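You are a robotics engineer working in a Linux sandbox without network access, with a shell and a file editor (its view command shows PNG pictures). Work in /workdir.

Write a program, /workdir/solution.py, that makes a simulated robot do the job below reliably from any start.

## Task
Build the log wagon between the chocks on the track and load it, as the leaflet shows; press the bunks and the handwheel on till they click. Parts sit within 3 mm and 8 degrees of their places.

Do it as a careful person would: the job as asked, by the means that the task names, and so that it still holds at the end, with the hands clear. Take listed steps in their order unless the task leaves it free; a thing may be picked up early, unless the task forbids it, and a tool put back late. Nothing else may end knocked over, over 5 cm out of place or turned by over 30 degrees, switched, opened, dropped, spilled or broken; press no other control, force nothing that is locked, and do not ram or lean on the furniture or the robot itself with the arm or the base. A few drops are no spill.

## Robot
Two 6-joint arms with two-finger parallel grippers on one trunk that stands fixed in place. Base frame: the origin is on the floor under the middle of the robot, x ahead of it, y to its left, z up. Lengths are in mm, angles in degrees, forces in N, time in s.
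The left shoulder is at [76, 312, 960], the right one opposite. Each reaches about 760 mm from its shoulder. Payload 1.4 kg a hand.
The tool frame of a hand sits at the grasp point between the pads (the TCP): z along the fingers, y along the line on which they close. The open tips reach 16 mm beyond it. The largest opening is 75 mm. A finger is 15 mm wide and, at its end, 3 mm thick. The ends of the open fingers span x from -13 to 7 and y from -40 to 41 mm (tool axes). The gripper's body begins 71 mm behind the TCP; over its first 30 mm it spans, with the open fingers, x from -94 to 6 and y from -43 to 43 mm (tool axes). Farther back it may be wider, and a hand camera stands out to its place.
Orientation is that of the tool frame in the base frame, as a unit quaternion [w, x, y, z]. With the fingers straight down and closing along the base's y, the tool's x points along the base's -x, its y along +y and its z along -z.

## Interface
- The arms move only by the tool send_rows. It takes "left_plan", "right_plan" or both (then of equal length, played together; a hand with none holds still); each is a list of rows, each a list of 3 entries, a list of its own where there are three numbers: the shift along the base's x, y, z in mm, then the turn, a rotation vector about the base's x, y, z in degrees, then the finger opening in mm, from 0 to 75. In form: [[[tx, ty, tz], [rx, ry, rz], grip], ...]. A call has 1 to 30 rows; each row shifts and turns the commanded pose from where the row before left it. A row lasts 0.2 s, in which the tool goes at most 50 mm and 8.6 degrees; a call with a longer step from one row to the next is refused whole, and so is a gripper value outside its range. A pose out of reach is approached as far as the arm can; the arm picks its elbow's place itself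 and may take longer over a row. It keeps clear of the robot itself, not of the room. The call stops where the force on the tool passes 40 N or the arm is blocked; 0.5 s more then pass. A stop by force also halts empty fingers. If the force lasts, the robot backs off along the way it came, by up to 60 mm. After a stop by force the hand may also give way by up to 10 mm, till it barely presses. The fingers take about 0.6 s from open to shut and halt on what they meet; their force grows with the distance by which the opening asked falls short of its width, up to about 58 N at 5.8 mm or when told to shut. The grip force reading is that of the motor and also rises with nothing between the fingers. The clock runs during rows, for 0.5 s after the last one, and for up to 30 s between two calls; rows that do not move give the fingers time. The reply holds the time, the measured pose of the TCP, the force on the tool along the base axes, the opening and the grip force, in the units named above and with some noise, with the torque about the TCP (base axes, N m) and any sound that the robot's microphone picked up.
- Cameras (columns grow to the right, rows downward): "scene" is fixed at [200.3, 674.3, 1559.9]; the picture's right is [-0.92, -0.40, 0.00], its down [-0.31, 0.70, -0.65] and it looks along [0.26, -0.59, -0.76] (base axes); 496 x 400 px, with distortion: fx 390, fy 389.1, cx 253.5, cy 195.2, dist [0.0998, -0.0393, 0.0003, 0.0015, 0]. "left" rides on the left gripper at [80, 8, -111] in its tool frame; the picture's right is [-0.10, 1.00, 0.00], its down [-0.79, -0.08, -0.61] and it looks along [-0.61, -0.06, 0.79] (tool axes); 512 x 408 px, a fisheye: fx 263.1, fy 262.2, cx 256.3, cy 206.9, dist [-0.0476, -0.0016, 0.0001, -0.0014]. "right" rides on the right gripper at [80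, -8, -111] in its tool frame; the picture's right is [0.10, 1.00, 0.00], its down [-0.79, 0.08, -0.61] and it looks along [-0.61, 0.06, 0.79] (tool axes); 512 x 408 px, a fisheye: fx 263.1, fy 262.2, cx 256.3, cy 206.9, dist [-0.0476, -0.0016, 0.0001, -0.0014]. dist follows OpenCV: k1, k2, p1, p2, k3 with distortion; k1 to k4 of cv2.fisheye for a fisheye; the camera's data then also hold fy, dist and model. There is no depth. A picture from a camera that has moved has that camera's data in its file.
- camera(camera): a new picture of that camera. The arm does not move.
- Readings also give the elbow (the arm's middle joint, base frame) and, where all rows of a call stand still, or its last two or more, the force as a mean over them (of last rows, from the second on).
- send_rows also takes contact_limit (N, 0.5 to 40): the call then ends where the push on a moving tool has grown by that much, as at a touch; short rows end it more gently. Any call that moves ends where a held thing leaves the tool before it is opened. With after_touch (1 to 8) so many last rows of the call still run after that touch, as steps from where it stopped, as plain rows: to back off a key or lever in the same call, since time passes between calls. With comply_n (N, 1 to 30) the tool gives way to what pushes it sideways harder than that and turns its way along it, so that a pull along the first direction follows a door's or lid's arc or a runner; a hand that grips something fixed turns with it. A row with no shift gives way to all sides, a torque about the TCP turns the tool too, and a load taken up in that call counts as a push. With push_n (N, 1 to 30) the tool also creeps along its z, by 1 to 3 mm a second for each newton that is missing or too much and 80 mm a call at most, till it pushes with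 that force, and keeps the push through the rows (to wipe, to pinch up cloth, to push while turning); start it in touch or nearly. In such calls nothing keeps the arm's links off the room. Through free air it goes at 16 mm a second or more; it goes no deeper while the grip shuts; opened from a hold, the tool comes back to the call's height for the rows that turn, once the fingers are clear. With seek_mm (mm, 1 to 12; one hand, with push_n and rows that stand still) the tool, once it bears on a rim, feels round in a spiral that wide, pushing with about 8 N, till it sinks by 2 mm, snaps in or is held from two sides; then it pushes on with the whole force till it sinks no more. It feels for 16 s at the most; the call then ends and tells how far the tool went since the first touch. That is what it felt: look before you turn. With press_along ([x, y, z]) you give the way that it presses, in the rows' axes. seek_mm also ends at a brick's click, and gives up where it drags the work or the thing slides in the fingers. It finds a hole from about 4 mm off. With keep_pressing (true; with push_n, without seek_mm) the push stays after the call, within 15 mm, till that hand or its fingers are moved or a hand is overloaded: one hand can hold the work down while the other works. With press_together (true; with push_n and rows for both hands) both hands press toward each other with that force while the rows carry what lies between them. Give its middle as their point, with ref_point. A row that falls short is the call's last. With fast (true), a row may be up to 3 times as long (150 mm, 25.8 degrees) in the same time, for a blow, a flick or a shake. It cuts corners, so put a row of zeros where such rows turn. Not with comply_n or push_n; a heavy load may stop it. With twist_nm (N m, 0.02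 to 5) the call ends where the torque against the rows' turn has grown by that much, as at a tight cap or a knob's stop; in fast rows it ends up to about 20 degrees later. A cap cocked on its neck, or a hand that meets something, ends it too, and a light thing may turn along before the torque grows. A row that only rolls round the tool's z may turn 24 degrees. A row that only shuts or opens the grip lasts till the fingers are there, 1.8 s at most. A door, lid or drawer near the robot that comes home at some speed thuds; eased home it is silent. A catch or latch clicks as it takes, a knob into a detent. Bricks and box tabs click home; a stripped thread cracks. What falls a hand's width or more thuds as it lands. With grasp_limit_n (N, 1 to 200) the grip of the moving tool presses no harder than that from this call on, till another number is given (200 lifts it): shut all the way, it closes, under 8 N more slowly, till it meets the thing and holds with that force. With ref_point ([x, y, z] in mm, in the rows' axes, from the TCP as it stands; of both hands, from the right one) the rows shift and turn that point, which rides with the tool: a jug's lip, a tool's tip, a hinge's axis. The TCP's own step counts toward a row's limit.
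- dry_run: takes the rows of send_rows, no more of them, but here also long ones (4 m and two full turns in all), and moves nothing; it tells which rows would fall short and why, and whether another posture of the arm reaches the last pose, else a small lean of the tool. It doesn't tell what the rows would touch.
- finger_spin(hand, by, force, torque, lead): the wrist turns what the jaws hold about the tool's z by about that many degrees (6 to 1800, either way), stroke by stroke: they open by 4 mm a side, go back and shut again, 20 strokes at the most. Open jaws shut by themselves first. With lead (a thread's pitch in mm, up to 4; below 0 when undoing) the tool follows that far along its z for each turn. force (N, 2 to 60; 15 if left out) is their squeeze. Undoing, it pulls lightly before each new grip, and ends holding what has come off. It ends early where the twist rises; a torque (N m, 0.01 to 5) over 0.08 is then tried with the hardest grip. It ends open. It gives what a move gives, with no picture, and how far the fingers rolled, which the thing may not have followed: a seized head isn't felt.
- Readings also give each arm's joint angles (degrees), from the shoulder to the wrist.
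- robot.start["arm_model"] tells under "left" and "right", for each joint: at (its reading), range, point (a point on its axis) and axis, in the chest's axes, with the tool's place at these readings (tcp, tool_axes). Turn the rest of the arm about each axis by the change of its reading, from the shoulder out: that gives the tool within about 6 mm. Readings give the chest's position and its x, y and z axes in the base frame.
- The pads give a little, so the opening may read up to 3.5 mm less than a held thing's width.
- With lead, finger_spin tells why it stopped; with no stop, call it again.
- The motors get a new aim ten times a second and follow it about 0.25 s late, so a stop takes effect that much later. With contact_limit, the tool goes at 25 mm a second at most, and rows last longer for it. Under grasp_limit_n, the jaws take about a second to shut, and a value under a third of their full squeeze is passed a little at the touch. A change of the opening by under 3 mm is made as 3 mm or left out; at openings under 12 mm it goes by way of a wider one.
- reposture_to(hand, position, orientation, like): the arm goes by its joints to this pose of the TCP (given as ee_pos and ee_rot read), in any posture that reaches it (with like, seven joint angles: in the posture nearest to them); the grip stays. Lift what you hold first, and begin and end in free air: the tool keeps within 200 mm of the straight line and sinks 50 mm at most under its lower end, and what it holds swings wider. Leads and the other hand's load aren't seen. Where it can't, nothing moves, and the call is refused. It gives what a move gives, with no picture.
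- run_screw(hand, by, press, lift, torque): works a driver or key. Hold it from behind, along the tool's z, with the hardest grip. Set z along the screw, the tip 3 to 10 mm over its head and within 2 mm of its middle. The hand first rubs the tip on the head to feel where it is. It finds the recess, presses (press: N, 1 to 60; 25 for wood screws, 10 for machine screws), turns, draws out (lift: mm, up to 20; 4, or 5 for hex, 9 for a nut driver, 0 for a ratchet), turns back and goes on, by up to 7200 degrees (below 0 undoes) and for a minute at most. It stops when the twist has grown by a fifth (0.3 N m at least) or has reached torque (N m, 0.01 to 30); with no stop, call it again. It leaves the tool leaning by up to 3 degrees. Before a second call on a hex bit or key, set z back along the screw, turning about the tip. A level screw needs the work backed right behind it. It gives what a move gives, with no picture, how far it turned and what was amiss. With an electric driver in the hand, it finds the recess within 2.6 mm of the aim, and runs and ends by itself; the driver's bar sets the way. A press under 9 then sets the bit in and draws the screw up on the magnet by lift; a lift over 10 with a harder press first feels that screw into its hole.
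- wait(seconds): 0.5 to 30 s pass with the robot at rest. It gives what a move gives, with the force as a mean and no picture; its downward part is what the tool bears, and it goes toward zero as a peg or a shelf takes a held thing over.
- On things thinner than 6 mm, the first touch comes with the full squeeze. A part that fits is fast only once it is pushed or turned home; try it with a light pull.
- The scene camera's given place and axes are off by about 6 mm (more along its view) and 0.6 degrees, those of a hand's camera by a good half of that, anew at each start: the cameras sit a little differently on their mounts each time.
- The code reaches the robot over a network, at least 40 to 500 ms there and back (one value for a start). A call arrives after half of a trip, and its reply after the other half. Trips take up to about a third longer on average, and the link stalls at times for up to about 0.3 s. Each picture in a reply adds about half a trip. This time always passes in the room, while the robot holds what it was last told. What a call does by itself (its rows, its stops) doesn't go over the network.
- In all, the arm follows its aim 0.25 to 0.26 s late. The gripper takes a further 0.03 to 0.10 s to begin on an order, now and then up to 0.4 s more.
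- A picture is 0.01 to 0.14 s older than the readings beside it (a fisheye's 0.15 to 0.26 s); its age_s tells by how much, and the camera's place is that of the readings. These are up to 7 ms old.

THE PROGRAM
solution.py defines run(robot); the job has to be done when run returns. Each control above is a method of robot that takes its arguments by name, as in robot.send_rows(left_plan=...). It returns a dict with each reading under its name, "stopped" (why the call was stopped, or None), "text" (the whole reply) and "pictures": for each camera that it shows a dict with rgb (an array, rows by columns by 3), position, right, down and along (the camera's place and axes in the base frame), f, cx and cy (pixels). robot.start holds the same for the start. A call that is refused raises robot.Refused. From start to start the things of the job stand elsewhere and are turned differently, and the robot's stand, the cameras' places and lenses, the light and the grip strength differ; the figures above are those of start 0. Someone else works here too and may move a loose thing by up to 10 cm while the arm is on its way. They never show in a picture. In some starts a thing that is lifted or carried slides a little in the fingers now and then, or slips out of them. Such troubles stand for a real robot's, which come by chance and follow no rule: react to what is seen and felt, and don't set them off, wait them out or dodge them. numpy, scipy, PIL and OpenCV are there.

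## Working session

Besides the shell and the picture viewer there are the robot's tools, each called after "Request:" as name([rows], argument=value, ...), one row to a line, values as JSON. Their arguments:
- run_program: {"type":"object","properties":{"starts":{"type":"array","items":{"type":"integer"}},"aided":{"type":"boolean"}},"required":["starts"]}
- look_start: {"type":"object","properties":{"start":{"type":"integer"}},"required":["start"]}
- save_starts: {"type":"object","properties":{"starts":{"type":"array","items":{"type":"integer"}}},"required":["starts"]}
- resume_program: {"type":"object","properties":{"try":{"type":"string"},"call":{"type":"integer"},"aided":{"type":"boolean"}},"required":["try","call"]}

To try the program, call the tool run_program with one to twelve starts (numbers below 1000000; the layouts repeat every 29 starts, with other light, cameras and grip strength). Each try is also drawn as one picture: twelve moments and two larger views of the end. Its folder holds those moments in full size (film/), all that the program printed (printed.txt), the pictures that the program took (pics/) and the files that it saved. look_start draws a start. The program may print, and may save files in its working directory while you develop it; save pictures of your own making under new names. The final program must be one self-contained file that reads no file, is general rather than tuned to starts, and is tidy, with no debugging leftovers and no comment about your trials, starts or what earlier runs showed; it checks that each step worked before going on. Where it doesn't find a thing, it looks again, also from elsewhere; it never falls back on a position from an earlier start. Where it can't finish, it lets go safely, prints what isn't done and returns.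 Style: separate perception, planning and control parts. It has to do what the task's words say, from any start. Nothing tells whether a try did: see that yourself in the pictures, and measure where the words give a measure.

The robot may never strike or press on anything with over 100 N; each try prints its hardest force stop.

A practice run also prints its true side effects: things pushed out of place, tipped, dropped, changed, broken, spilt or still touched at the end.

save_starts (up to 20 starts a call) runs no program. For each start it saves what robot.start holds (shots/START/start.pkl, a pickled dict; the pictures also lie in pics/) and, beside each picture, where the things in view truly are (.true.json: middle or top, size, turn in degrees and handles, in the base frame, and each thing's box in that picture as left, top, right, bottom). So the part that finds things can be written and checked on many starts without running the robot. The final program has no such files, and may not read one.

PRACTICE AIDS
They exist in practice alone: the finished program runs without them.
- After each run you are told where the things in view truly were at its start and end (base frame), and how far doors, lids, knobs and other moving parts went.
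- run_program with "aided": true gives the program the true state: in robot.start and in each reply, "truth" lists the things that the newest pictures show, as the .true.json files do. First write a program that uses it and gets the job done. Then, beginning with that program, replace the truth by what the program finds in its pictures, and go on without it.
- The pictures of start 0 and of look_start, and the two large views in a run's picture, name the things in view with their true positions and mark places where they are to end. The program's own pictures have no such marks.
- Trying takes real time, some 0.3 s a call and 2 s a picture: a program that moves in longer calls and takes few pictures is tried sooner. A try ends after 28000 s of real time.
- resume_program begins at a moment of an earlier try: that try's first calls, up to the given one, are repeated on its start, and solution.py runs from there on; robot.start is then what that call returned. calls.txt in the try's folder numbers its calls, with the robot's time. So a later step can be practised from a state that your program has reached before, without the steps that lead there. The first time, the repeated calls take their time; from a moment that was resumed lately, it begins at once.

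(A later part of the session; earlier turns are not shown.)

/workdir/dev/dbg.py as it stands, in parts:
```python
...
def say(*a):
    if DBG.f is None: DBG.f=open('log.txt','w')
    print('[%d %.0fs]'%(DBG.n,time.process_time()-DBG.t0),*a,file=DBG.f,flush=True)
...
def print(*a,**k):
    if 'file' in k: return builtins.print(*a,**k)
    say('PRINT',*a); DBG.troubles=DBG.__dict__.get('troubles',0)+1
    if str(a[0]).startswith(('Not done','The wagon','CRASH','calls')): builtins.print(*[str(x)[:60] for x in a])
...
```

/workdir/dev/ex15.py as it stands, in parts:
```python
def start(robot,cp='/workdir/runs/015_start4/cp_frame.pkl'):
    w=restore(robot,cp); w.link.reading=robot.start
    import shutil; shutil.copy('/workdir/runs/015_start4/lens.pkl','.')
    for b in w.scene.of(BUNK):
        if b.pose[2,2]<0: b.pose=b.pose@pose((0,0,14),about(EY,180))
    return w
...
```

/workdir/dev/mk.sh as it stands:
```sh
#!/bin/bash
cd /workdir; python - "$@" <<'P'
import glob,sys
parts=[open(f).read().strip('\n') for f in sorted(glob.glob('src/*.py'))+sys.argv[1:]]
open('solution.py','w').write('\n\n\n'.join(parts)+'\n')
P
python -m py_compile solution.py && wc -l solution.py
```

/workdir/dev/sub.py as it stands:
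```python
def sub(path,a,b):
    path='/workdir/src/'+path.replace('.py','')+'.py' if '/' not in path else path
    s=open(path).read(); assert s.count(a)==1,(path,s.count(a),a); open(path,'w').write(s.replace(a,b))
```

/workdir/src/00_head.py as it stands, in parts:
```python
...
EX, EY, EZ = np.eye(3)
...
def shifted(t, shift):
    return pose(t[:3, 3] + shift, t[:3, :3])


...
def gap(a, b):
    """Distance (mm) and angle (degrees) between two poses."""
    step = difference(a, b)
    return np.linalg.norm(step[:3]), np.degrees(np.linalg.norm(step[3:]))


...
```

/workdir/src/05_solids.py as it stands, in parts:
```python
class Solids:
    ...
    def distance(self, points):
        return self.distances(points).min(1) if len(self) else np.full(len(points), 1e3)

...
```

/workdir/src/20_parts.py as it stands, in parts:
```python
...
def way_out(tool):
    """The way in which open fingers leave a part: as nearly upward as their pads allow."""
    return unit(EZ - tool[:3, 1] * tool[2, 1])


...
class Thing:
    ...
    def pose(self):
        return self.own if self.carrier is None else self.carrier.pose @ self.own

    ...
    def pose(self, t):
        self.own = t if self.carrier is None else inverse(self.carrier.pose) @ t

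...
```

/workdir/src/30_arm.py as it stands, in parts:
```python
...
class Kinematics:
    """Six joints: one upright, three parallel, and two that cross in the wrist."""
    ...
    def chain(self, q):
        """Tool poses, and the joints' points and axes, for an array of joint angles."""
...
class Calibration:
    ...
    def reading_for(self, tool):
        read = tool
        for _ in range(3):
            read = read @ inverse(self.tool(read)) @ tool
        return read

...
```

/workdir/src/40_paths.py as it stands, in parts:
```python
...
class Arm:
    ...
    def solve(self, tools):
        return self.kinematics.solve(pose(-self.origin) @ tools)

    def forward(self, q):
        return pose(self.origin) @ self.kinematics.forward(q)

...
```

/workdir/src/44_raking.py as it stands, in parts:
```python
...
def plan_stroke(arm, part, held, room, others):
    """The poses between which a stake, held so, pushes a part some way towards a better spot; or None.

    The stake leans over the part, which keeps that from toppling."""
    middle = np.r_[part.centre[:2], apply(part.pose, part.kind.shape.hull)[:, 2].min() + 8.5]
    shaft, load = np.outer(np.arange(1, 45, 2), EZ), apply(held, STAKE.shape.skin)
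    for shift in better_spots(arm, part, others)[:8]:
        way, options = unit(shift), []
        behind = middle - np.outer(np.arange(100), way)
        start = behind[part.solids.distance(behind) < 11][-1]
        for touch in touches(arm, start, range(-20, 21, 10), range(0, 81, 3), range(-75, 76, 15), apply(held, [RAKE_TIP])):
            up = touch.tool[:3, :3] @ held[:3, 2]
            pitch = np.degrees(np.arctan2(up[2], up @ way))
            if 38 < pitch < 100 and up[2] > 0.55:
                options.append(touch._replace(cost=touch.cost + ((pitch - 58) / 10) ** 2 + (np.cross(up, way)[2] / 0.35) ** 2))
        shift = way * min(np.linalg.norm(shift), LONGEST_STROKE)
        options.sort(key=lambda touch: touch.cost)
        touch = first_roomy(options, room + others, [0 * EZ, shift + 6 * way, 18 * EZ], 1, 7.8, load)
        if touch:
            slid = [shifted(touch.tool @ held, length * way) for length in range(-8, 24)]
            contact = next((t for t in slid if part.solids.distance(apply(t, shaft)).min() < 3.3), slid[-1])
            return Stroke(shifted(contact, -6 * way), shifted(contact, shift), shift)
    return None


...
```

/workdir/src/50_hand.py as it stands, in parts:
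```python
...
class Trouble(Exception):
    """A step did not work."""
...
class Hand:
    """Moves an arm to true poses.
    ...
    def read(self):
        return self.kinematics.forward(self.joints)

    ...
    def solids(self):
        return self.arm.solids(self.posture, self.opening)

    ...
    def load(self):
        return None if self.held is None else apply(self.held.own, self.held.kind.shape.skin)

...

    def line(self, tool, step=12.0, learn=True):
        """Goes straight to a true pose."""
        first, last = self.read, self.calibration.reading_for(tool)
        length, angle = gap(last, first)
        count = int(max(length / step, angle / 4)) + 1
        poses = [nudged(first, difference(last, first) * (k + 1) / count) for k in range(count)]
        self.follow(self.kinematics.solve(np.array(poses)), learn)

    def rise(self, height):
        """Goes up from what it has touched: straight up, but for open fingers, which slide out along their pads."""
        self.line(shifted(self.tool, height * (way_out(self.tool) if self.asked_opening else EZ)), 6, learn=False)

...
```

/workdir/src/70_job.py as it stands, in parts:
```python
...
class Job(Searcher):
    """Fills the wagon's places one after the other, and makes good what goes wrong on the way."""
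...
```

View /workdir/v/a.png

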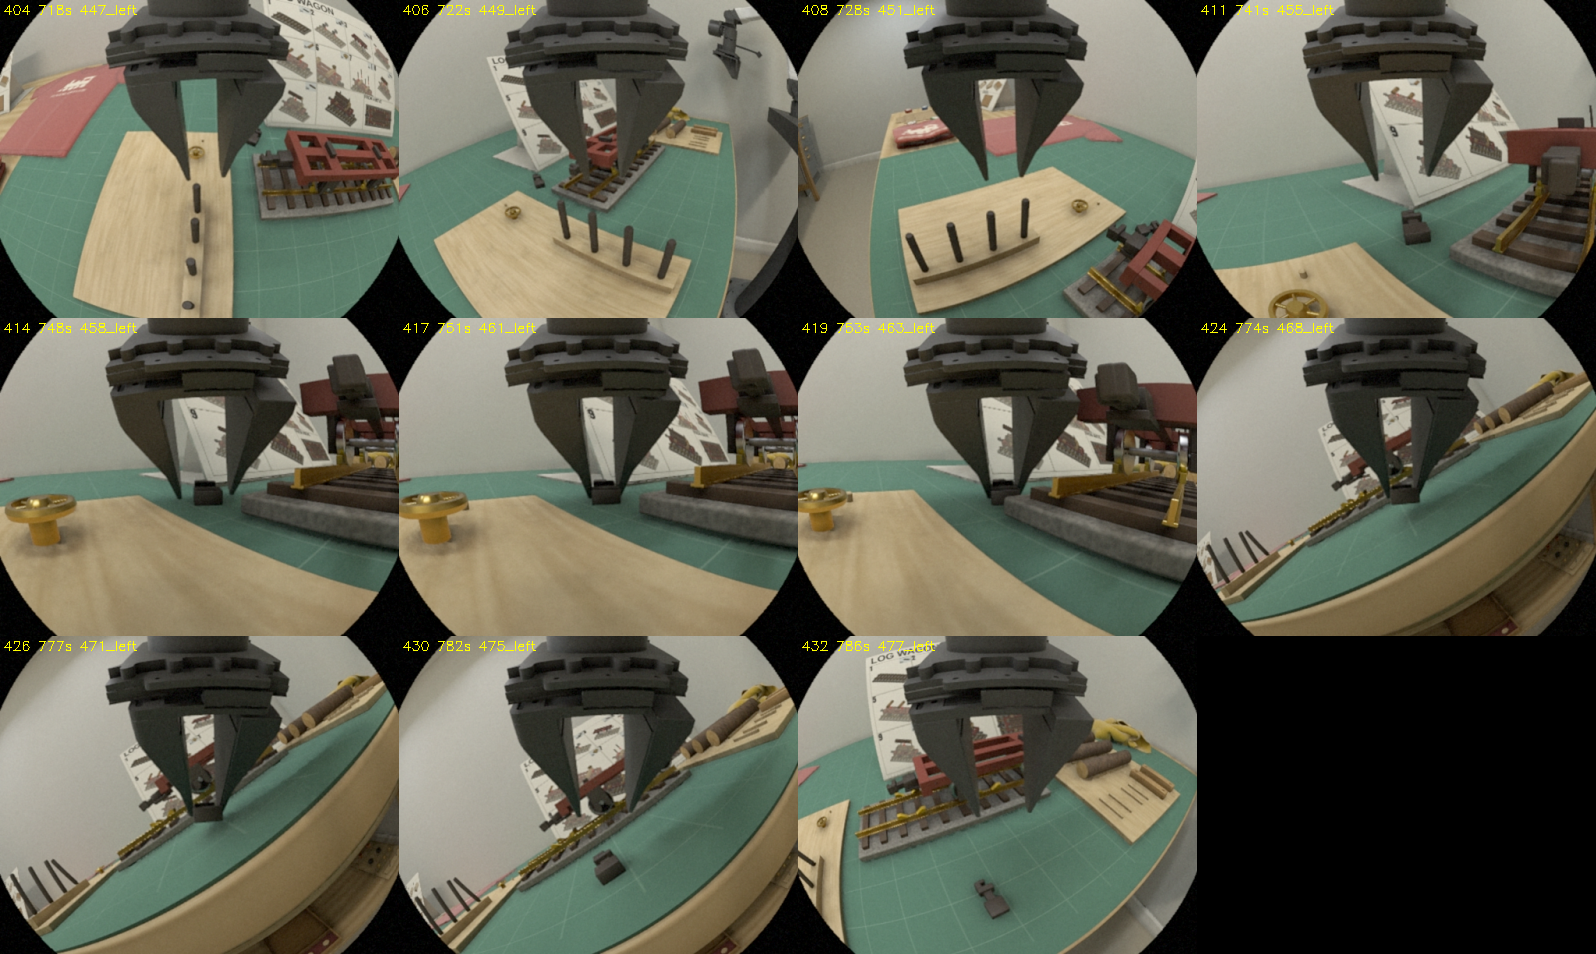

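```bash
cd /workdir && cp solution.py dev/solution_071.py && cat > solution.py <<'P'
import numpy as np, pickle
def run(robot):
    s=robot.start
    for k in ('time_s','left_ee_pos','left_ee_rot','left_wrist_force','left_torque','left_opening','left_joint angles','stopped'): print(k,s.get(k))
    print(s['text'][-400:])
    r=robot.camera(camera='scene'); r=robot.camera(camera='left')
    r=robot.wait(seconds=1); print(r['left_wrist_force'],r['left_torque'],r['left_ee_pos'])
P
```

```text
(no output)
```

Request:
resume_program(try="071_start152", call=412)

```text
start 152: the program ran to its end; ended at 747 s after 3 calls; force stops 0; side effects: none; picture: runs/073_start152/film.png
truly, at the start (base frame, mm): wheelset middle [455.0, -58.0, 768.0], turned -93.0 degrees; wheelset middle [466.0, -119.0, 768.0], turned -88.0 degrees; wagon frame middle [545.0, 455.0, 785.0], turned 0.0 degrees; knuckle coupler middle [574.0, 341.0, 756.0], turned -118.0 degrees; knuckle coupler middle [798.0, 365.0, 748.0], turned -78.0 degrees; stake middle [423.0, 367.0, 783.0], turned -90.0 degrees; stake middle [460.0, 367.0, 783.0], turned -90.0 degrees; stake middle [497.0, 367.0, 783.0], turned -90.0 degrees; stake middle [534.0, 367.0, 783.0], turned -90.0 degrees; log middle [647.0, -142.0, 765.0], turned -93.0 degrees; log middle [591.0, -140.0, 765.0], turned -93.0 degrees; log middle [535.0, -137.0, 765.0], turned -93.0 degrees; log bunk middle [450.0, -174.0, 757.0], turned -93.0 degrees; log bunk middle [448.0, -222.0, 757.0], turned -93.0 degrees; brake handwheel middle [631.0, 375.0, 756.0], turned 55.0 degrees; wheel and log board middle [533.0, -137.0, 748.0], turned -93.0 degrees
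truly, at the end (base frame, mm): wheelset middle [586.0, 202.0, 784.0], turned -90.0 degrees; wheelset middle [586.0, 98.0, 784.0], turned -90.0 degrees; wagon frame middle [586.0, 150.0, 810.0], turned -89.0 degrees; knuckle coupler middle [584.0, 276.0, 803.0], turned 91.0 degrees; knuckle coupler middle [687.0, 278.0, 748.0], turned -30.0 degrees; stake middle [423.0, 367.0, 783.0], turned -90.0 degrees; stake middle [460.0, 367.0, 783.0], turned -90.0 degrees; stake middle [497.0, 367.0, 783.0], turned 107.0 degrees; stake middle [547.0, 379.0, 780.0], turned -79.0 degrees; log middle [647.0, -142.0, 765.0], turned -93.0 degrees; log middle [591.0, -140.0, 765.0], turned -93.0 degrees; log middle [535.0, -137.0, 765.0], turned -93.0 degrees; log bunk middle [450.0, -174.0, 757.0], turned -93.0 degrees; log bunk middle [448.0, -221.0, 757.0], turned -93.0 degrees; brake handwheel middle [631.0, 375.0, 756.0], turned 55.0 degrees; wagon frame board middle [545.0, 415.0, 752.0], turned -90.0 degrees
time_s 744.0
left_ee_pos [693.5, 295.3, 787.4]
left_ee_rot [0.384, 0.271, 0.88, -0.07]
left_wrist_force [0.1, 2.3, 29.1]
left_torque [2.22, 3.95, -0.49]
left_opening 33.4
left_joint angles [-3.3, 66.7, 0.0, 54.2, 17.4, 68.4, -29.2]
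stopped None
89, 0.003]
right_wrist_force: [0.8, -0.7, -0.2]
right_torque: [0.0, -0.06, 0.02]
right_opening: 75.0
right_finger_force: 0.0
right_joint angles: [-13.5, 5.5, 0.0, 103.0, 63.1, 88.7, 0.8]
right_elbow: [104.0, -311.0, 1223.0]
left joints allow a turn about the tool's z of: [90.0, -140.0]
chest position: [-0.3, -0.4, 960.1]
chest axes: [[1.0, 0.0, 0.0005], [0.0, 1.0, 0.0003], [-0.0005, -0.0003, 1.0]]
[1.5, 4.8, 19.0] [1.55, 2.67, -0.99] [701.7, 302.4, 787.0]
```

```bash
cd /workdir && cp dev/solution_071.py solution.py && cat src/61_search.py && cat dev/sub.py && grep -n "within(" src/*.py
```

```text
# ======================================================================================================
# Control: looking for things
# ======================================================================================================

SURE = 0.06


class Searcher(Worker):
    """Takes the cameras to where things may be, till it has found them."""

    KIT = {FRAME_BOARD: 1, FRAME: 1, STAKE: 4, COUPLER: 2, HANDWHEEL: 1, LOG_BOARD: 1, LOG: 3, BUNK: 2, WHEELSET: 2}
    # Where things are sought first, as corners of a region about the track's middle.
    LEFT, RIGHT = ((-240, 130), (300, 420)), ((-240, -470), (150, -100))
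    TABLE = ((-250, -520), (320, 520))

    def survey(self):
        """Finds the track, the leaflet behind it and the kit on both sides."""
        scene = self.scene
        self.glance(self.left, ((390, 200, 0, 5), (400, 90, -15, 10), (430, 130, -20, 28), (430, 330, 10, 25)))
        if not self.gather(TRACK, 1, np.array([(330, -150), (700, 280)])):
            raise Trouble("the track was not found")
        self.right.calibration.share_origin(self.left.calibration)
        self.glance(self.right, ((390, -130, 10, 5), (400, -20, 20, 10), (420, -260, 0, 20)))
        track = scene.of(TRACK)[0]
        seen_by_both = refine(TRACK, track.pose, best_views(scene.views, track.centre), Solids())
        track.pose = TRACK.nearest(seen_by_both.pose, flat_pose(0, 0, 0, -90))
        scene.map_wall()
        if not self.gather(LEAFLET, 1, self.region(((190, -200), (290, 80)))):
            raise Trouble("the leaflet was not found")
        scene.headroom = 88
        self.scan(self.region(((-160, 0), (-140, 0))), ((0, 65),), 2)
        scene.map_mat()
        for corners, ways, kinds in ((self.LEFT, ((0, 68), (-55, 52), (55, 52)), list(self.KIT)[:5]),
                                     (self.RIGHT, ((35, 62), (-40, 60)), list(self.KIT)[5:])):
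            scene.views.clear()
            self.scan(self.region(corners), ways)
            for kind in kinds:
                hints = [board.pose @ hole for board in scene.of(FRAME_BOARD) for hole in stake_holes() if kind is STAKE]
                self.gather(kind, self.KIT[kind], self.region(corners), hints)
        scene.headroom = 0
        scene.views.clear()

    def glance(self, hand, spots):
        """First pictures from high up, from which an arm learns how it truly stands."""
        for x, y, yaw, lean in spots:
            self.go(hand, hand.arm.solve(pose((x, y, 900), about(EZ, yaw) @ about(EY, -lean) @ DOWN)))
            self.look([hand])
        self.park(hand)

    def region(self, corners):
        return self.scene.of(TRACK)[0].pose[:2, 3] + corners

    def scan(self, corners, ways, hands=1, distance=240, height=755):
        """Takes pictures of a region with the nearest empty hands, from each (azimuth, elevation)."""
        counts = np.maximum(np.round(np.ptp(corners, axis=0) / 200), 1)
        spots = np.array(list(itertools.product(*(low + (high - low) * (np.arange(count) + 0.5) / count
                                                  for low, high, count in zip(*corners, counts)))))
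        empty = [hand for hand in self.hands if hand.calibration.begun and not hand.held]
        away = np.array([np.linalg.norm(spots - hand.arm.base[:2], axis=1) for hand in empty])
        for hand, own in zip(empty, away):
            for spot in spots[(own == away.min(0)) | (own < 640) & (hands > 1)]:
                self.park(self.other(hand))
                for azimuth, elevation in ways:
                    if self.face(hand, (*spot, height), distance, elevation, (azimuth,)):
                        self.look([hand])

    def seek(self, kind, count, corners, hints=(), top=MAT_Z + 12, but=(), margin=0.0):
        """The poses of up to so many things of a kind; it looks again from elsewhere if need be."""
        found, top = [], MAT_Z if kind in LANDMARKS else top

        def find_more(hints):
            others = self.scene.solids(*but) + union(kind.shape.body.at(t) for t in found)
            more, doubtful = find(kind, list(self.scene.views), (*corners[0], MAT_Z), (*corners[1], top),
                                  count - len(found), others, hints, margin)
            found.extend(more)
            return doubtful

        if hints:
            find_more(hints)
        for ways in (((-30, 75), (60, 45)), ((20, 50), (-70, 45)), ()):
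            doubtful = find_more(()) if len(found) < count else []
            if len(found) == count or not ways:
                return found
            for spot in doubtful[:2]:
                self.scan(np.array([spot[:2]] * 2), ways, 1, 170 + min(kind.radius, 110), spot[2])
            if not doubtful or ways[0][0] > 0:
                self.scan(corners, ways[:1])

    def gather(self, kind, count, corners, hints=()):
        """Adds things of a kind to the scene; tells whether there were so many. One that has toppled needs a closer look."""
        found = [Thing(kind, t) for t in self.seek(kind, count, corners, hints)]
        for thing in found:
            thing.doubted = thing.toppled
        self.scene.things += found
        return len(found) == count

    def inspect(self, thing):
        """The pose of a thing that is still about where it was, from close pictures; or None."""
        scene, kind = self.scene, thing.kind
        scene.views.clear()
        self.scan(np.array([thing.centre[:2]] * 2), ((0, 68), (-60, 45), (60, 45)), 1 + bool(thing.carrier),
                  170 + min(kind.radius, 90), thing.centre[2])
        views = best_views(scene.views, thing.centre)
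        if thing.carrier and views:
            fit = scene.follow(thing, views, LAID if kind is LOG else LET_GO)[0]
            if fit.support > LOOKS[kind].least:
                return fit.pose
        others, low, high = scene.solids(thing), thing.centre - 40, thing.centre + 40
        for hints in ([thing.pose], ()):
            for t in find(kind, list(scene.views), (*low[:2], MAT_Z), high, 1, others, hints, SURE)[0]:
                return t
        return None

    def search(self, kind, lost=None):
        """The pose of a missing thing: round where it was last, or else anywhere on the table; or None."""
        scene, table = self.scene, self.region(self.TABLE)
        wagon = self.region(((-60, -150), (60, 150)))
        regions = [lost.centre[:2] + np.array([[-reach], [reach]]) for reach in (125, 230) if lost]
        regions += [self.region(corners) for corners in (self.LEFT, self.RIGHT, ((-240, -140), (150, 160)))]
        scene.headroom = 60
        try:
            found = lost and self.inspect(lost)
            for k, corners in enumerate(np.clip(regions, *table) if found is None else ()):
                near = bool(lost) and k == 0
                scene.views.clear()
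                self.scan(corners, ((0, 70), (-55, 50), (55, 50)) if near else ((-35, 62), (35, 62)), 1 + near, 240 + 40 * near)
                top = MAT_Z + (105 if ((corners[0] < wagon[1]) & (corners[1] > wagon[0])).all() else 30)
                for t in self.seek(kind, 1, corners, (), top, [lost] * bool(lost), SURE):
                    return t
            return found
        finally:
            scene.headroom = 0
def sub(path,a,b):
    path='/workdir/src/'+path.replace('.py','')+'.py' if '/' not in path else path
    s=open(path).read(); assert s.count(a)==1,(path,s.count(a),a); open(path,'w').write(s.replace(a,b))
src/30_arm.py:71:    def within(self, q):
src/50_hand.py:137:        aims = self.kinematics.within(aims - self.wander)
src/50_hand.py:193:        aim = self.kinematics.within(self.kinematics.solve(shifted(self.kinematics.forward(self.aim), step)))
src/50_hand.py:202:        aims = self.kinematics.within(self.aim + np.linspace(0, strain - self.strain, count + 1)[1:])
```

```bash
cd /workdir && cat src/20_parts.py
```

```text
# ======================================================================================================
# The kit: shapes of the things, and their places on the wagon
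# ======================================================================================================

BOARD_Z = 8.0
AXLE_X = 52.0
AXLE_Z = 42.0
SEAT_Z = 9.5
DECK_Z = 41.0
STAFF = (98.0, -26.0)
TOLERANCE = 3.1


def both_ways(half):
    return -half, half


def track_shape():
    parts = [box(both_ways(140), both_ways(55), (0, 10.5))]
    parts += [box(28.1 * (k - 4.5) + np.array([-6, 6]), both_ways(46), (9, 14)) for k in range(10)]
    for side in SIDES:
        rail = 24 * side + np.array([-1.4, 1.4])
        parts.append(box(both_ways(140), rail, (13, 26)))
        parts += [box(a * AXLE_X + b * np.array([14.3, 19]), rail, (25, 32)) for a in SIDES for b in SIDES]
    return Shape(union(parts), 5.0)


def frame_shape():
    parts = [box(both_ways(93), both_ways(7), (29.5, DECK_Z)), cylinder((*STAFF, 40), (*STAFF, 70.8), 2.5)]
    for s in SIDES:
        parts += [box(both_ways(93), (30 * s, 38 * s), (29.5, DECK_Z)), box((92.2 * s, 104 * s), both_ways(38), (22.6, DECK_Z)),
                  box((43 * s, 61 * s), both_ways(31), (29.5, DECK_Z)), box((48.1 * s, 55.9 * s), both_ways(11.9), (40, 49)),
                  box((100 * s, 124 * s), both_ways(10), (18.6, 22)), box((110.2 * s, 117.8 * s), both_ways(3.8), (21, 29))]
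        for r in SIDES:
            parts.append(box((41 * s, 63 * s), (30 * r, 37 * r), (SEAT_Z + 3, 30)))
            parts += [box(AXLE_X * s + k * np.array([3.5, 11]), (30 * r, 37 * r), (0, 14)) for k in SIDES]
    return Shape(union(parts), 3.5)


def wheelset_shape():
    parts = [cylinder((0, -38, 0), (0, 38, 0), 3)]
    for s in SIDES:
        parts += [cylinder((0, a * s, 0), (0, b * s, 0), r) for a, b, r in ((20.3, 21.2, 18), (21, 27.6, 16))]
    return Shape(union(parts), 3.0, rings=[((0, 27.9 * s, 0), 13.2, s * EY) for s in SIDES])


def coupler_shape():
    return Shape(union([box((-19.7, -2.8), both_ways(8.85), (0, 9.6)), box((-4, 8), both_ways(3.9), (0.2, 8.2)),
                        box((7.4, 12.4), both_ways(7.65), (0.3, 11.8)), box((12, 19.8), (2.5, 7.65), (0.3, 11.8)),
                        box((16.8, 19.8), (-2.5, 3.5), (0.3, 11.8))]), 1.8)


def handwheel_shape():
    hub = cylinder((0, 0, 0), (0, 0, 10.5), 4.8) + cylinder((0, 0, 11), (0, 0, 13), 3.6)
    return Shape(hub + cylinder((0, 0, 9.9), (0, 0, 12), 12.5), 2.0, rings=[((0, 0, 12), 10.1, EZ)])


def bunk_shape():
    holes = [((0, 35 * s, 14), 3.15, EZ) for s in SIDES]
    return Shape(box(both_ways(8.9), both_ways(43.9), (0, 14)), 3.0, rings=holes,
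                 slot=box(both_ways(4.1), both_ways(12.1), (0, 8)))


def stake_shape():
    return Shape(cylinder((0, 0, 9.2), (0, 0, 60), 3.7) + cylinder((0, 0, 0.3), (0, 0, 10), 2.85), 2.0)


def log_shape():
    sawn_ends = [((75 * s, 0, 0), radius, s * EX) for s in SIDES for radius in (14.25, 14.55)]
    return Shape(cylinder((-75, 0, 0), (75, 0, 0), 14.7), 5.0, rings=sawn_ends)


def frame_board_shape():
    return Shape(box(both_ways(90), both_ways(145), (0, BOARD_Z)) + box((39.6, 57.5), (-138, 5), (7, 20)), 6.0)


def stake_holes():
    return [pose((48.4, y, 12)) for y in (-122, -85, -48, -11)]


def log_board_shape():
    return Shape(box(both_ways(110), both_ways(145), (0, BOARD_Z)), 6.0)


def leaflet_shape():
    lean = pose((-97, 0, 0), about(EY, 27.5))
    return Shape(box((0, 150), both_ways(210), (0, 297)).at(lean), 9.0, box((0, 0.8), both_ways(210), (0, 297)).at(lean))


PAD = np.array([0.5, 0.0, 10.5])
Grip = collections.namedtuple("Grip", "pose width cost fitting rough", defaults=[False])
Rest = collections.namedtuple("Rest", "released settled")


def way_out(tool):
    """The way in which open fingers leave a part: as nearly upward as their pads allow."""
    return unit(EZ - tool[:3, 1] * tool[2, 1])


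def tip_depth(lean):
    """How far the fingertips reach below the middle of the pads at a lean."""
    return 5.5 * np.cos(np.radians(lean)) + 6 * np.sin(np.radians(lean))


def grips(width, closing, down, points, leans, both_hands=False, fitting=True, cost=0.0):
    """Ways to hold a part, with the middle of the pads at each point; the first is the best.

    A lean turns the hand about the line on which it closes, its camera going down. Only a fitting grip
    serves to put the part in its place."""
    found = []
    for sign, (rank, point), lean in itertools.product(SIDES if both_hands else (1,), enumerate(points), leans):
        y = sign * np.array(closing, float)
        rot = np.array([np.cross(y, down), y, down]).T @ about(EY, -lean)
        found.append(Grip(pose(point - rot @ PAD, rot), width, cost + 0.25 * rank + ((lean - 10) / 28) ** 2, fitting))
    return found


def turnings(axis, step, flip=None):
    spins = [spun(axis, angle) for angle in range(0, 360, step)]
    return spins if flip is None else spins + [spun(flip, 180) @ spin for spin in spins]


UPRIGHT = [(EX, 0, 0, 0)]


def topplings(axis, angles):
    """A block stands upright, or is let go at a tilt about an axis and falls to the nearest of these angles."""
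    return UPRIGHT + [(axis, settled + 32 * side, settled, 3) for settled in angles for side in SIDES]


class Kind:
    """A kind of part: its shape, the turns that leave it the same, how to hold it and lay it, and how deep it goes in.

    A rest is an axis, the angles about it at which the part is let go and settles, and the height that it falls.
    One with a pivot also goes in a little tilted about that line along its x, which lets the arm reach farther."""

    def __init__(self, name, shape, symmetries=(np.eye(4),), ways=(), depth=0.0, centre=(0, 0, 0), axis=None,
                 rests=UPRIGHT, pivot=None):
        self.name, self.shape, self.depth, self.centre, self.axis = name, shape, depth, np.array(centre, float), axis
        self.symmetries, self.grips = np.array(symmetries), list(ways)
        self.tilts = {} if pivot is None else {
            angle: pose(pivot * EZ) @ spun(EX, angle) @ pose(-pivot * EZ) for angle in (-9, -7, -5, -3, 3, 5, 7, 9)}
        self.radius = np.linalg.norm(shape.hull - self.centre, axis=1).max()
        self.rests = [Rest(self.lying(about(line, released), height), self.lying(about(line, settled)))
                      for line, released, settled, height in rests]

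    def lying(self, rot, height=0.0):
        """The pose in which it has its middle over the origin and its lowest point at a height."""
        return pose((*-(rot @ self.centre)[:2], height - (self.shape.hull @ rot[2]).min()), rot)

    def nearest(self, t, goal):
        """Of the poses that look like t, the one that is turned least from the goal."""
        alike = t @ self.symmetries
        best = alike[(alike[:, :3, :3] * goal[:3, :3]).sum((1, 2)).argmax()]
        if self.axis is None:
            return best
        return best @ spun(self.axis, np.degrees(rotvec(best[:3, :3].T @ goal[:3, :3]) @ self.axis))


LEANS = (*range(-40, 40, 10), *range(35, 66, 5))
TRACK = Kind("track", track_shape(), turnings(EZ, 180))
LEAFLET = Kind("leaflet", leaflet_shape(), centre=(-90, 0, 15))
FRAME_BOARD = Kind("frame board", frame_board_shape())
LOG_BOARD = Kind("log board", log_board_shape(), turnings(EZ, 180))
LANDMARKS = (TRACK, FRAME_BOARD, LOG_BOARD, LEAFLET)
WHEELSET = Kind("wheelset", wheelset_shape(), turnings(EY, 10, EZ),
                grips(6, EX, -EZ, [(0, y, 0) for y in (0, 4, -4, 8, -8)], range(0, 56, 5)), 8, axis=EY)
FRAME = Kind("frame", frame_shape(), ways=grips(14, EY, -EZ, [(x, 0, 35) for x in (0, 14, -14)], LEANS, True),
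             depth=14, centre=(0, 0, 35.5), pivot=14)
COUPLER = Kind("coupler", coupler_shape(), depth=7, centre=(0, 0, 6), rests=topplings(EX, (0, 90, -90)), pivot=1,
               ways=grips(17.6, EY, -EZ, [(x, 0, z) for z in (7.3, 8.5, 9.7) for x in (-9, -6)], LEANS, True)
               + [grip for lean in range(0, 51, 10)
                  for grip in grips(12.4, EX, -EZ, [(13.6, 1, 9 + tip_depth(lean))], [lean], True, cost=3.0)]
               + grips(39.4, EX, -EZ, [(0, 2.5, z) for z in (7.5, 9.7)], LEANS, True, False, 1.0)
               + grips(39.4, EX, EY, [(0, 0, 5)], LEANS[:8], True, False, 1.0)
               + grips(39.4, EX, -EY, [(0, 3, 5)], LEANS[:8], True, False, 1.0)
               + grips(39.4, EX, EZ, [(0, 2.5, 3)], LEANS[:8], True, False, 1.0))
BUNK = Kind("bunk", bunk_shape(), turnings(EZ, 180), depth=8, centre=(0, 0, 7),
            rests=topplings(EY, [0]) + [(EX, 90, 90, 0), (EX, 180, 180, 0)],
            ways=grips(18, EX, -EZ, [(0, y, z) for y in (0, 12, -12) for z in (8.5, 10.5)], LEANS)
            + grips(14, EZ, EX, [(x, y, 7) for x in (-5, -2) for y in (0, 22, -22)], LEANS, True, False, 1.0)
            + grips(18, EX, EZ, [(0, y, z) for z in (2.5, 5) for y in (0, 22, -22)], LEANS, False, False, 1.0))
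HANDWHEEL = Kind("handwheel", handwheel_shape(), turnings(EZ, 10), depth=7, centre=(0, 0, 6.5), axis=EZ,
                 rests=UPRIGHT + [(EX, tilt, 52, height) for tilt, height in ((60, 3), (72, 3), (84, 3), (88, 14))],
                 ways=grips(25.5, EY, -EZ, [(0, 0, 9.5), (0, 0, 11)], LEANS)
                 + grips(9.6, EY, EZ, [(0, 0, 1.5), (0, 0, 0)], LEANS[:3] + LEANS[-7:], False, False, 1.0))
STAKE = Kind("stake", stake_shape(), turnings(EZ, 10), depth=9, centre=(0, 0, 30), axis=EZ, rests=[(EX, 90, 90, 0)],
             ways=grips(7.8, EY, -EZ, [(0, 0, 46), (0, 0, 53)], LEANS)
             + grips(7.8, EY, -EZ, [(-4.6, 0, 44)], range(55, 91, 5))
             + grips(7.8, EY, -EZ, [(4.6, 0, 44)], range(-55, -29, 5), cost=3.0)
             + grips(7.8, EY, EX, [(-4.4, 0, 34)], LEANS[2:9], True, False, 1.0))
LOG = Kind("log", log_shape(), turnings(EX, 10, EZ),
           grips(30, EY, -EZ, [(x, 0, z) for x in (0, 14, -14) for z in (0.5, 2.5)], range(-30, 51, 10)), 10, axis=EX)


class Thing:
    """A thing in the room. One that sits on another goes along with it."""

    def __init__(self, kind, t):
        self.kind, self.carrier = kind, None
        self.doubted = self.inspected = self.lost = False
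        self.pose = t

    @property
    def pose(self):
        return self.own if self.carrier is None else self.carrier.pose @ self.own

    @pose.setter
    def pose(self, t):
        self.own = t if self.carrier is None else inverse(self.carrier.pose) @ t

    @property
    def centre(self):
        return apply(self.pose, self.kind.centre)

    @property
    def solids(self):
        return self.kind.shape.body.at(self.pose)

    @property
    def toppled(self):
        """Whether it lies on another side than its foot; which one, only a close look tells."""
        return len(self.kind.rests) > 1 and self.pose[2, 2] < 0.8

    def mount_on(self, carrier):
        t = self.pose
        self.carrier = carrier
        self.pose = t

    def rides_on(self, other):
        return self is other or isinstance(self.carrier, Thing) and self.carrier.rides_on(other)


class Place:
    """Where a part belongs, on the part in the place below. Its way there is straight down, or slants at first."""

    def __init__(self, name, kind, below, own, slant=(0, 0, 0), entry=20.0):
        self.name, self.kind, self.below, self.own, self.part = name, kind, below, own, None
        self.slant, self.entry = np.array(slant, float), kind.depth + entry
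        self.snaps, self.clicked, self.tries, self.end_play = kind in (BUNK, HANDWHEEL), False, 0, TOLERANCE

    def over(self, height=0.0):
        aside = self.slant * np.clip(height - self.kind.depth, 0, 22)
        return self.below.part.pose @ pose(height * EZ + aside) @ self.own

    def miss(self, part):
        """How far a part is from the place: a shift in the place's axes, and an angle."""
        t = self.kind.nearest(inverse(self.over()) @ part.pose, np.eye(4))
        return t[:3, 3], gap(t, np.eye(4))[1]

    def holds(self, part):
        """Whether a part is in the place; one that snaps in may still have to be pressed home."""
        shift, angle = self.miss(part)
        shift[2] -= np.clip(shift[2], 0, self.snaps * (self.kind.depth - 4.5))
        return np.linalg.norm(shift) < TOLERANCE and abs(shift[0]) < self.end_play and angle < 10

    def blocked_by(self, thing):
        """Whether a thing lies in the place or in the last of the way there."""
        shape, skin = self.kind.shape, apply(thing.pose, thing.kind.shape.skin)
        return any(min(shape.body.at(t).distance(skin).min(), thing.solids.distance(apply(t, shape.skin)).min()) < -2
                   for t in map(self.over, (0, 5, 12)))

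    def take_in(self, part):
        self.part = part
        part.mount_on(self.below.part)
        part.pose = self.kind.nearest(part.pose, self.over())

    @property
    def filled(self):
        return self.part is not None and (self.clicked or self.holds(self.part))

    @property
    def done(self):
        return self.clicked if self.snaps else self.filled


def place_of(landmark):
    place = Place(landmark.kind.name, landmark.kind, None, landmark.pose)
    place.part = landmark
    return place


def rack_places(board):
    return [Place("borrowed stake", STAKE, place_of(board), hole) for hole in stake_holes()]


def wagon_places(track):
    """The places of the leaflet's steps, in their order; x runs along the track to the right, y away from the robot."""
    ground, ends, rows = place_of(track), {"left": -1, "right": 1}, {"far": 1, "near": -1}
    wheelsets = [Place(f"{end} wheelset", WHEELSET, ground, pose((s * AXLE_X, 0, AXLE_Z))) for end, s in ends.items()]
    frame = Place("frame", FRAME, ground, pose((0, 0, AXLE_Z - SEAT_Z)))
    couplers = [Place(f"{end} coupler", COUPLER, frame, flat_pose(s * 125.5, 0, 22, 90 - 90 * s), (0.25 * s, 0, 0))
                for end, s in ends.items()]
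    bunks = [Place(f"{end} bunk", BUNK, frame, pose((s * AXLE_X, 0, DECK_Z))) for end, s in ends.items()]
    handwheel = Place("handwheel", HANDWHEEL, frame, pose((*STAFF, 64)))
    stakes = [Place(f"{row} stake of the {bunk.name}", STAKE, bunk, pose((0, 35 * s, 4.3)))
              for row, s in rows.items() for bunk in bunks[::-1]]
    logs = [Place(f"{row} log", LOG, frame, pose((0, 15.4 * s, 70)), (0, -0.35 * s, 0), 48) for row, s in rows.items()]
    logs.append(Place("top log", LOG, frame, pose((0, 0, 95.7))))
    return [*wheelsets, frame, *couplers, *bunks, handwheel, *stakes, *logs]
```

```bash
cd /workdir && python - <<'P'
exec(open('/workdir/dev/sub.py').read())
sub('30_arm','''    def within(self, q):
        """The angles, kept inside the joints' limits and away from a straight elbow, where the arm is unsteady."""
        low, high = self.limits.T
        return np.clip(q, np.maximum(low + 0.5, [-999, -999, self.straight + 19, -999, -999, -999]), high - 0.5)
''','''    def clipped(self, q):
        """The angles, kept inside the joints' limits and away from a straight elbow, where the arm is unsteady."""
        low, high = self.limits.T
        return np.clip(q, np.maximum(low + 0.5, [-999, -999, self.straight + 19, -999, -999, -999]), high - 0.5)

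    def within(self, q):
        """As clipped, but the other joints make up for one that is held back: the tool leans and keeps its place."""
        wanted, kept = self.forward(q)[..., :3, 3], self.clipped(q)
        free = (kept == q)[..., None]
        for _ in range(0 if free.all() else 4):
            tool, points, axes = self.chain(kept)
            sweeps = np.radians(np.cross(axes, tool[..., None, :3, 3] - points)) * free
            step = (wanted - tool[..., :3, 3])[..., None, :] @ np.linalg.pinv(sweeps, 0.03)
            kept = self.clipped(kept + step[..., 0, :])
        return kept
''')
sub('50_hand','aims = self.kinematics.within(self.aim + np.linspace','aims = self.kinematics.clipped(self.aim + np.linspace')
sub('50_hand','''    def line(self, tool, step=12.0, learn=True):
        """Goes straight to a true pose."""
        first, last''','''    def line(self, tool, step=12.0, learn=True):
        """Goes straight to a true pose, if that is within reach."""
        wanted = self.calibration.reading_for(tool)
        short, lean = gap(self.kinematics.forward(self.kinematics.within(self.kinematics.solve(wanted))), wanted)
        if short > 3 or lean > 6:
            raise Trouble(f"the {self.side} arm does not reach there")
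        self.towards(tool, step, learn)

    def towards(self, tool, step, learn):
        """Goes as straight and as near to a true pose as the joints allow."""
        first, last''')
sub('50_hand','self.line(shifted(self.tool, height * (way_out(self.tool) if self.asked_opening else EZ)), 6, learn=False)','self.towards(shifted(self.tool, height * (way_out(self.tool) if self.asked_opening else EZ)), 6, learn=False)')
sub('44_raking','''        start = behind[part.solids.distance(behind) < 11][-1]
''','''        start = behind[np.flatnonzero(part.solids.distance(behind) < 11).max(initial=0)]
''')
P
dev/mk.sh; cat > /tmp/a.py <<'P'
exec(open('/workdir/solution.py').read())
import pickle
np.set_printoptions(precision=2,suppress=True,linewidth=200)
st=pickle.load(open('shots/164/start.pkl','rb'))
K=Kinematics(st,'left')
for q in ([25,67.6,13.8,45,70,-16],[25,67.6,25,45,70,-16],[25,80,13.8,20,70,-16],[25,70,13.8,80,90,-16],[25,50,50,93,70,-16],[25,50,50,40,70,-125],[25,40,130,-93,140,10],[25,50,50,40,70,-16]):
    q=np.array(q,float); print(q,K.within(q),np.array(gap(K.forward(K.within(q)),K.forward(q))),'old',np.array(gap(K.forward(K.clipped(q)),K.forward(q))))
qs=np.array([[25,67.6,13.8,45,70,-16],[25,50,50,40,70,-16.]]); print(K.within(qs))
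P
python /tmp/a.py
cat >> dev/dbg.py <<'P'

_follow=Hand.follow
def follow(self,path,learn=True):
    held=np.abs(self.kinematics.clipped(np.array(path))-np.array(path)).max(0)
    if held.max()>0.3: say('   CLIP',self.side,held.round(1))
    try: _follow(self,path,learn)
    finally:
        if np.linalg.norm(self.force)>8: say('   FORCE',self.side,'%.0f'%np.linalg.norm(self.force),self.force,'learn',learn,len(path),'held',self.held and self.held.kind.name,'lag %.1f'%gap(self.kinematics.forward(self.motors),self.kinematics.forward(path[-1]))[0])
Hand.follow=follow
_build=Job.build
def build(self):
    try: _build(self)
    except Trouble: raise
    except Exception: say(traceback.format_exc()); raise
Job.build=build
P
dev/mk.sh dev/dbg.py
```

```text
3136 solution.py
[ 25.   67.6  13.8  45.   70.  -16. ] [ 25.18  58.61  32.74  33.3   70.54 -16.77] [0.   2.21] old [133.07  18.94]
[ 25.   67.6  25.   45.   70.  -16. ] [ 25.08  63.94  32.74  39.8   70.23 -16.34] [0.  1.3] old [54.59  7.74]
[ 25.   80.   13.8  20.   70.  -16. ] [ 25.49  71.39  32.74   7.59  71.9  -17.18] [0.   3.14] old [149.67  18.94]
[ 25.   70.   13.8  80.   90.  -16. ] [ 25.13  60.58  32.74  68.82  90.24 -16.62] [0.   1.83] old [100.89  18.94]
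[ 25.  50.  50.  93.  70. -16.] [ 25.08  45.72  56.42  87.5   70.31 -15.49] [0.   3.23] old [22.86  5.5 ]
[  25.   50.   50.   40.   70. -125.] [  25.24   50.15   49.5    39.4    69.97 -117.5 ] [0.   7.05] old [5.74 7.5 ]
[ 25.  40. 130. -93. 140.  10.] [ 25.11  37.73 129.95 -87.5  140.47   9.92] [0.   3.27] old [18.39  5.5 ]
[ 25.  50.  50.  40.  70. -16.] [ 25.  50.  50.  40.  70. -16.] [0. 0.] old [0. 0.]
[[ 25.18  58.61  32.74  33.3   70.54 -16.77]
 [ 25.    50.    50.    40.    70.   -16.  ]]
3329 solution.py
```

```bash
cd /workdir && python - <<'P'
import glob,json
out={}
for f in glob.glob('shots/*/pics/000_scene.true.json'):
    n=int(f.split('/')[1]); d=json.load(open(f)); d=d if isinstance(d,list) else d.get('things',d)
    for t in d:
        if 'track' in t['name']: out.setdefault(n%29,(round(t['centre'][0]),round(t['centre'][1])))
print(sorted(out.items()))
P
```

```text
[(4, (435, 100)), (8, (535, 0)), (17, (485, 50)), (20, (485, 50)), (26, (435, 0)), (28, (435, 0))]
```

```bash
cd /workdir && for d in runs/0[5-7]*_start*; do n=${d##*start}; [ -f $d/log.txt ] && echo $((n%29)) $(grep -m1 "FIND track" $d/log.txt | sed -E 's/.*array\(\[ *([-0-9.]+), *([-0-9.]+),.*/\1 \2/' | awk '{printf "%d %d", int(($1-35)/50+0.5)*50+35, int(($2+25+500)/50)*50-500}'); done 2>/dev/null | awk 'NF==3' | sort -n | uniq | tr '\n' ';'
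```

```text
0 585 100;1 485 50;2 435 150;3 585 50;4 435 100;5 35 0;6 535 150;7 585 150;8 35 0;8 535 0;9 485 50;10 35 0;10 585 100;11 585 50;12 485 100;13 35 0;14 535 150;15 485 150;16 35 0;17 35 0;18 485 100;19 585 50;20 485 50;21 535 150;22 535 150;23 35 0;24 35 0;24 585 150;25 535 100;26 385 0;26 435 0;27 35 0;27 485 150;28 35 0;28 435 0;
```

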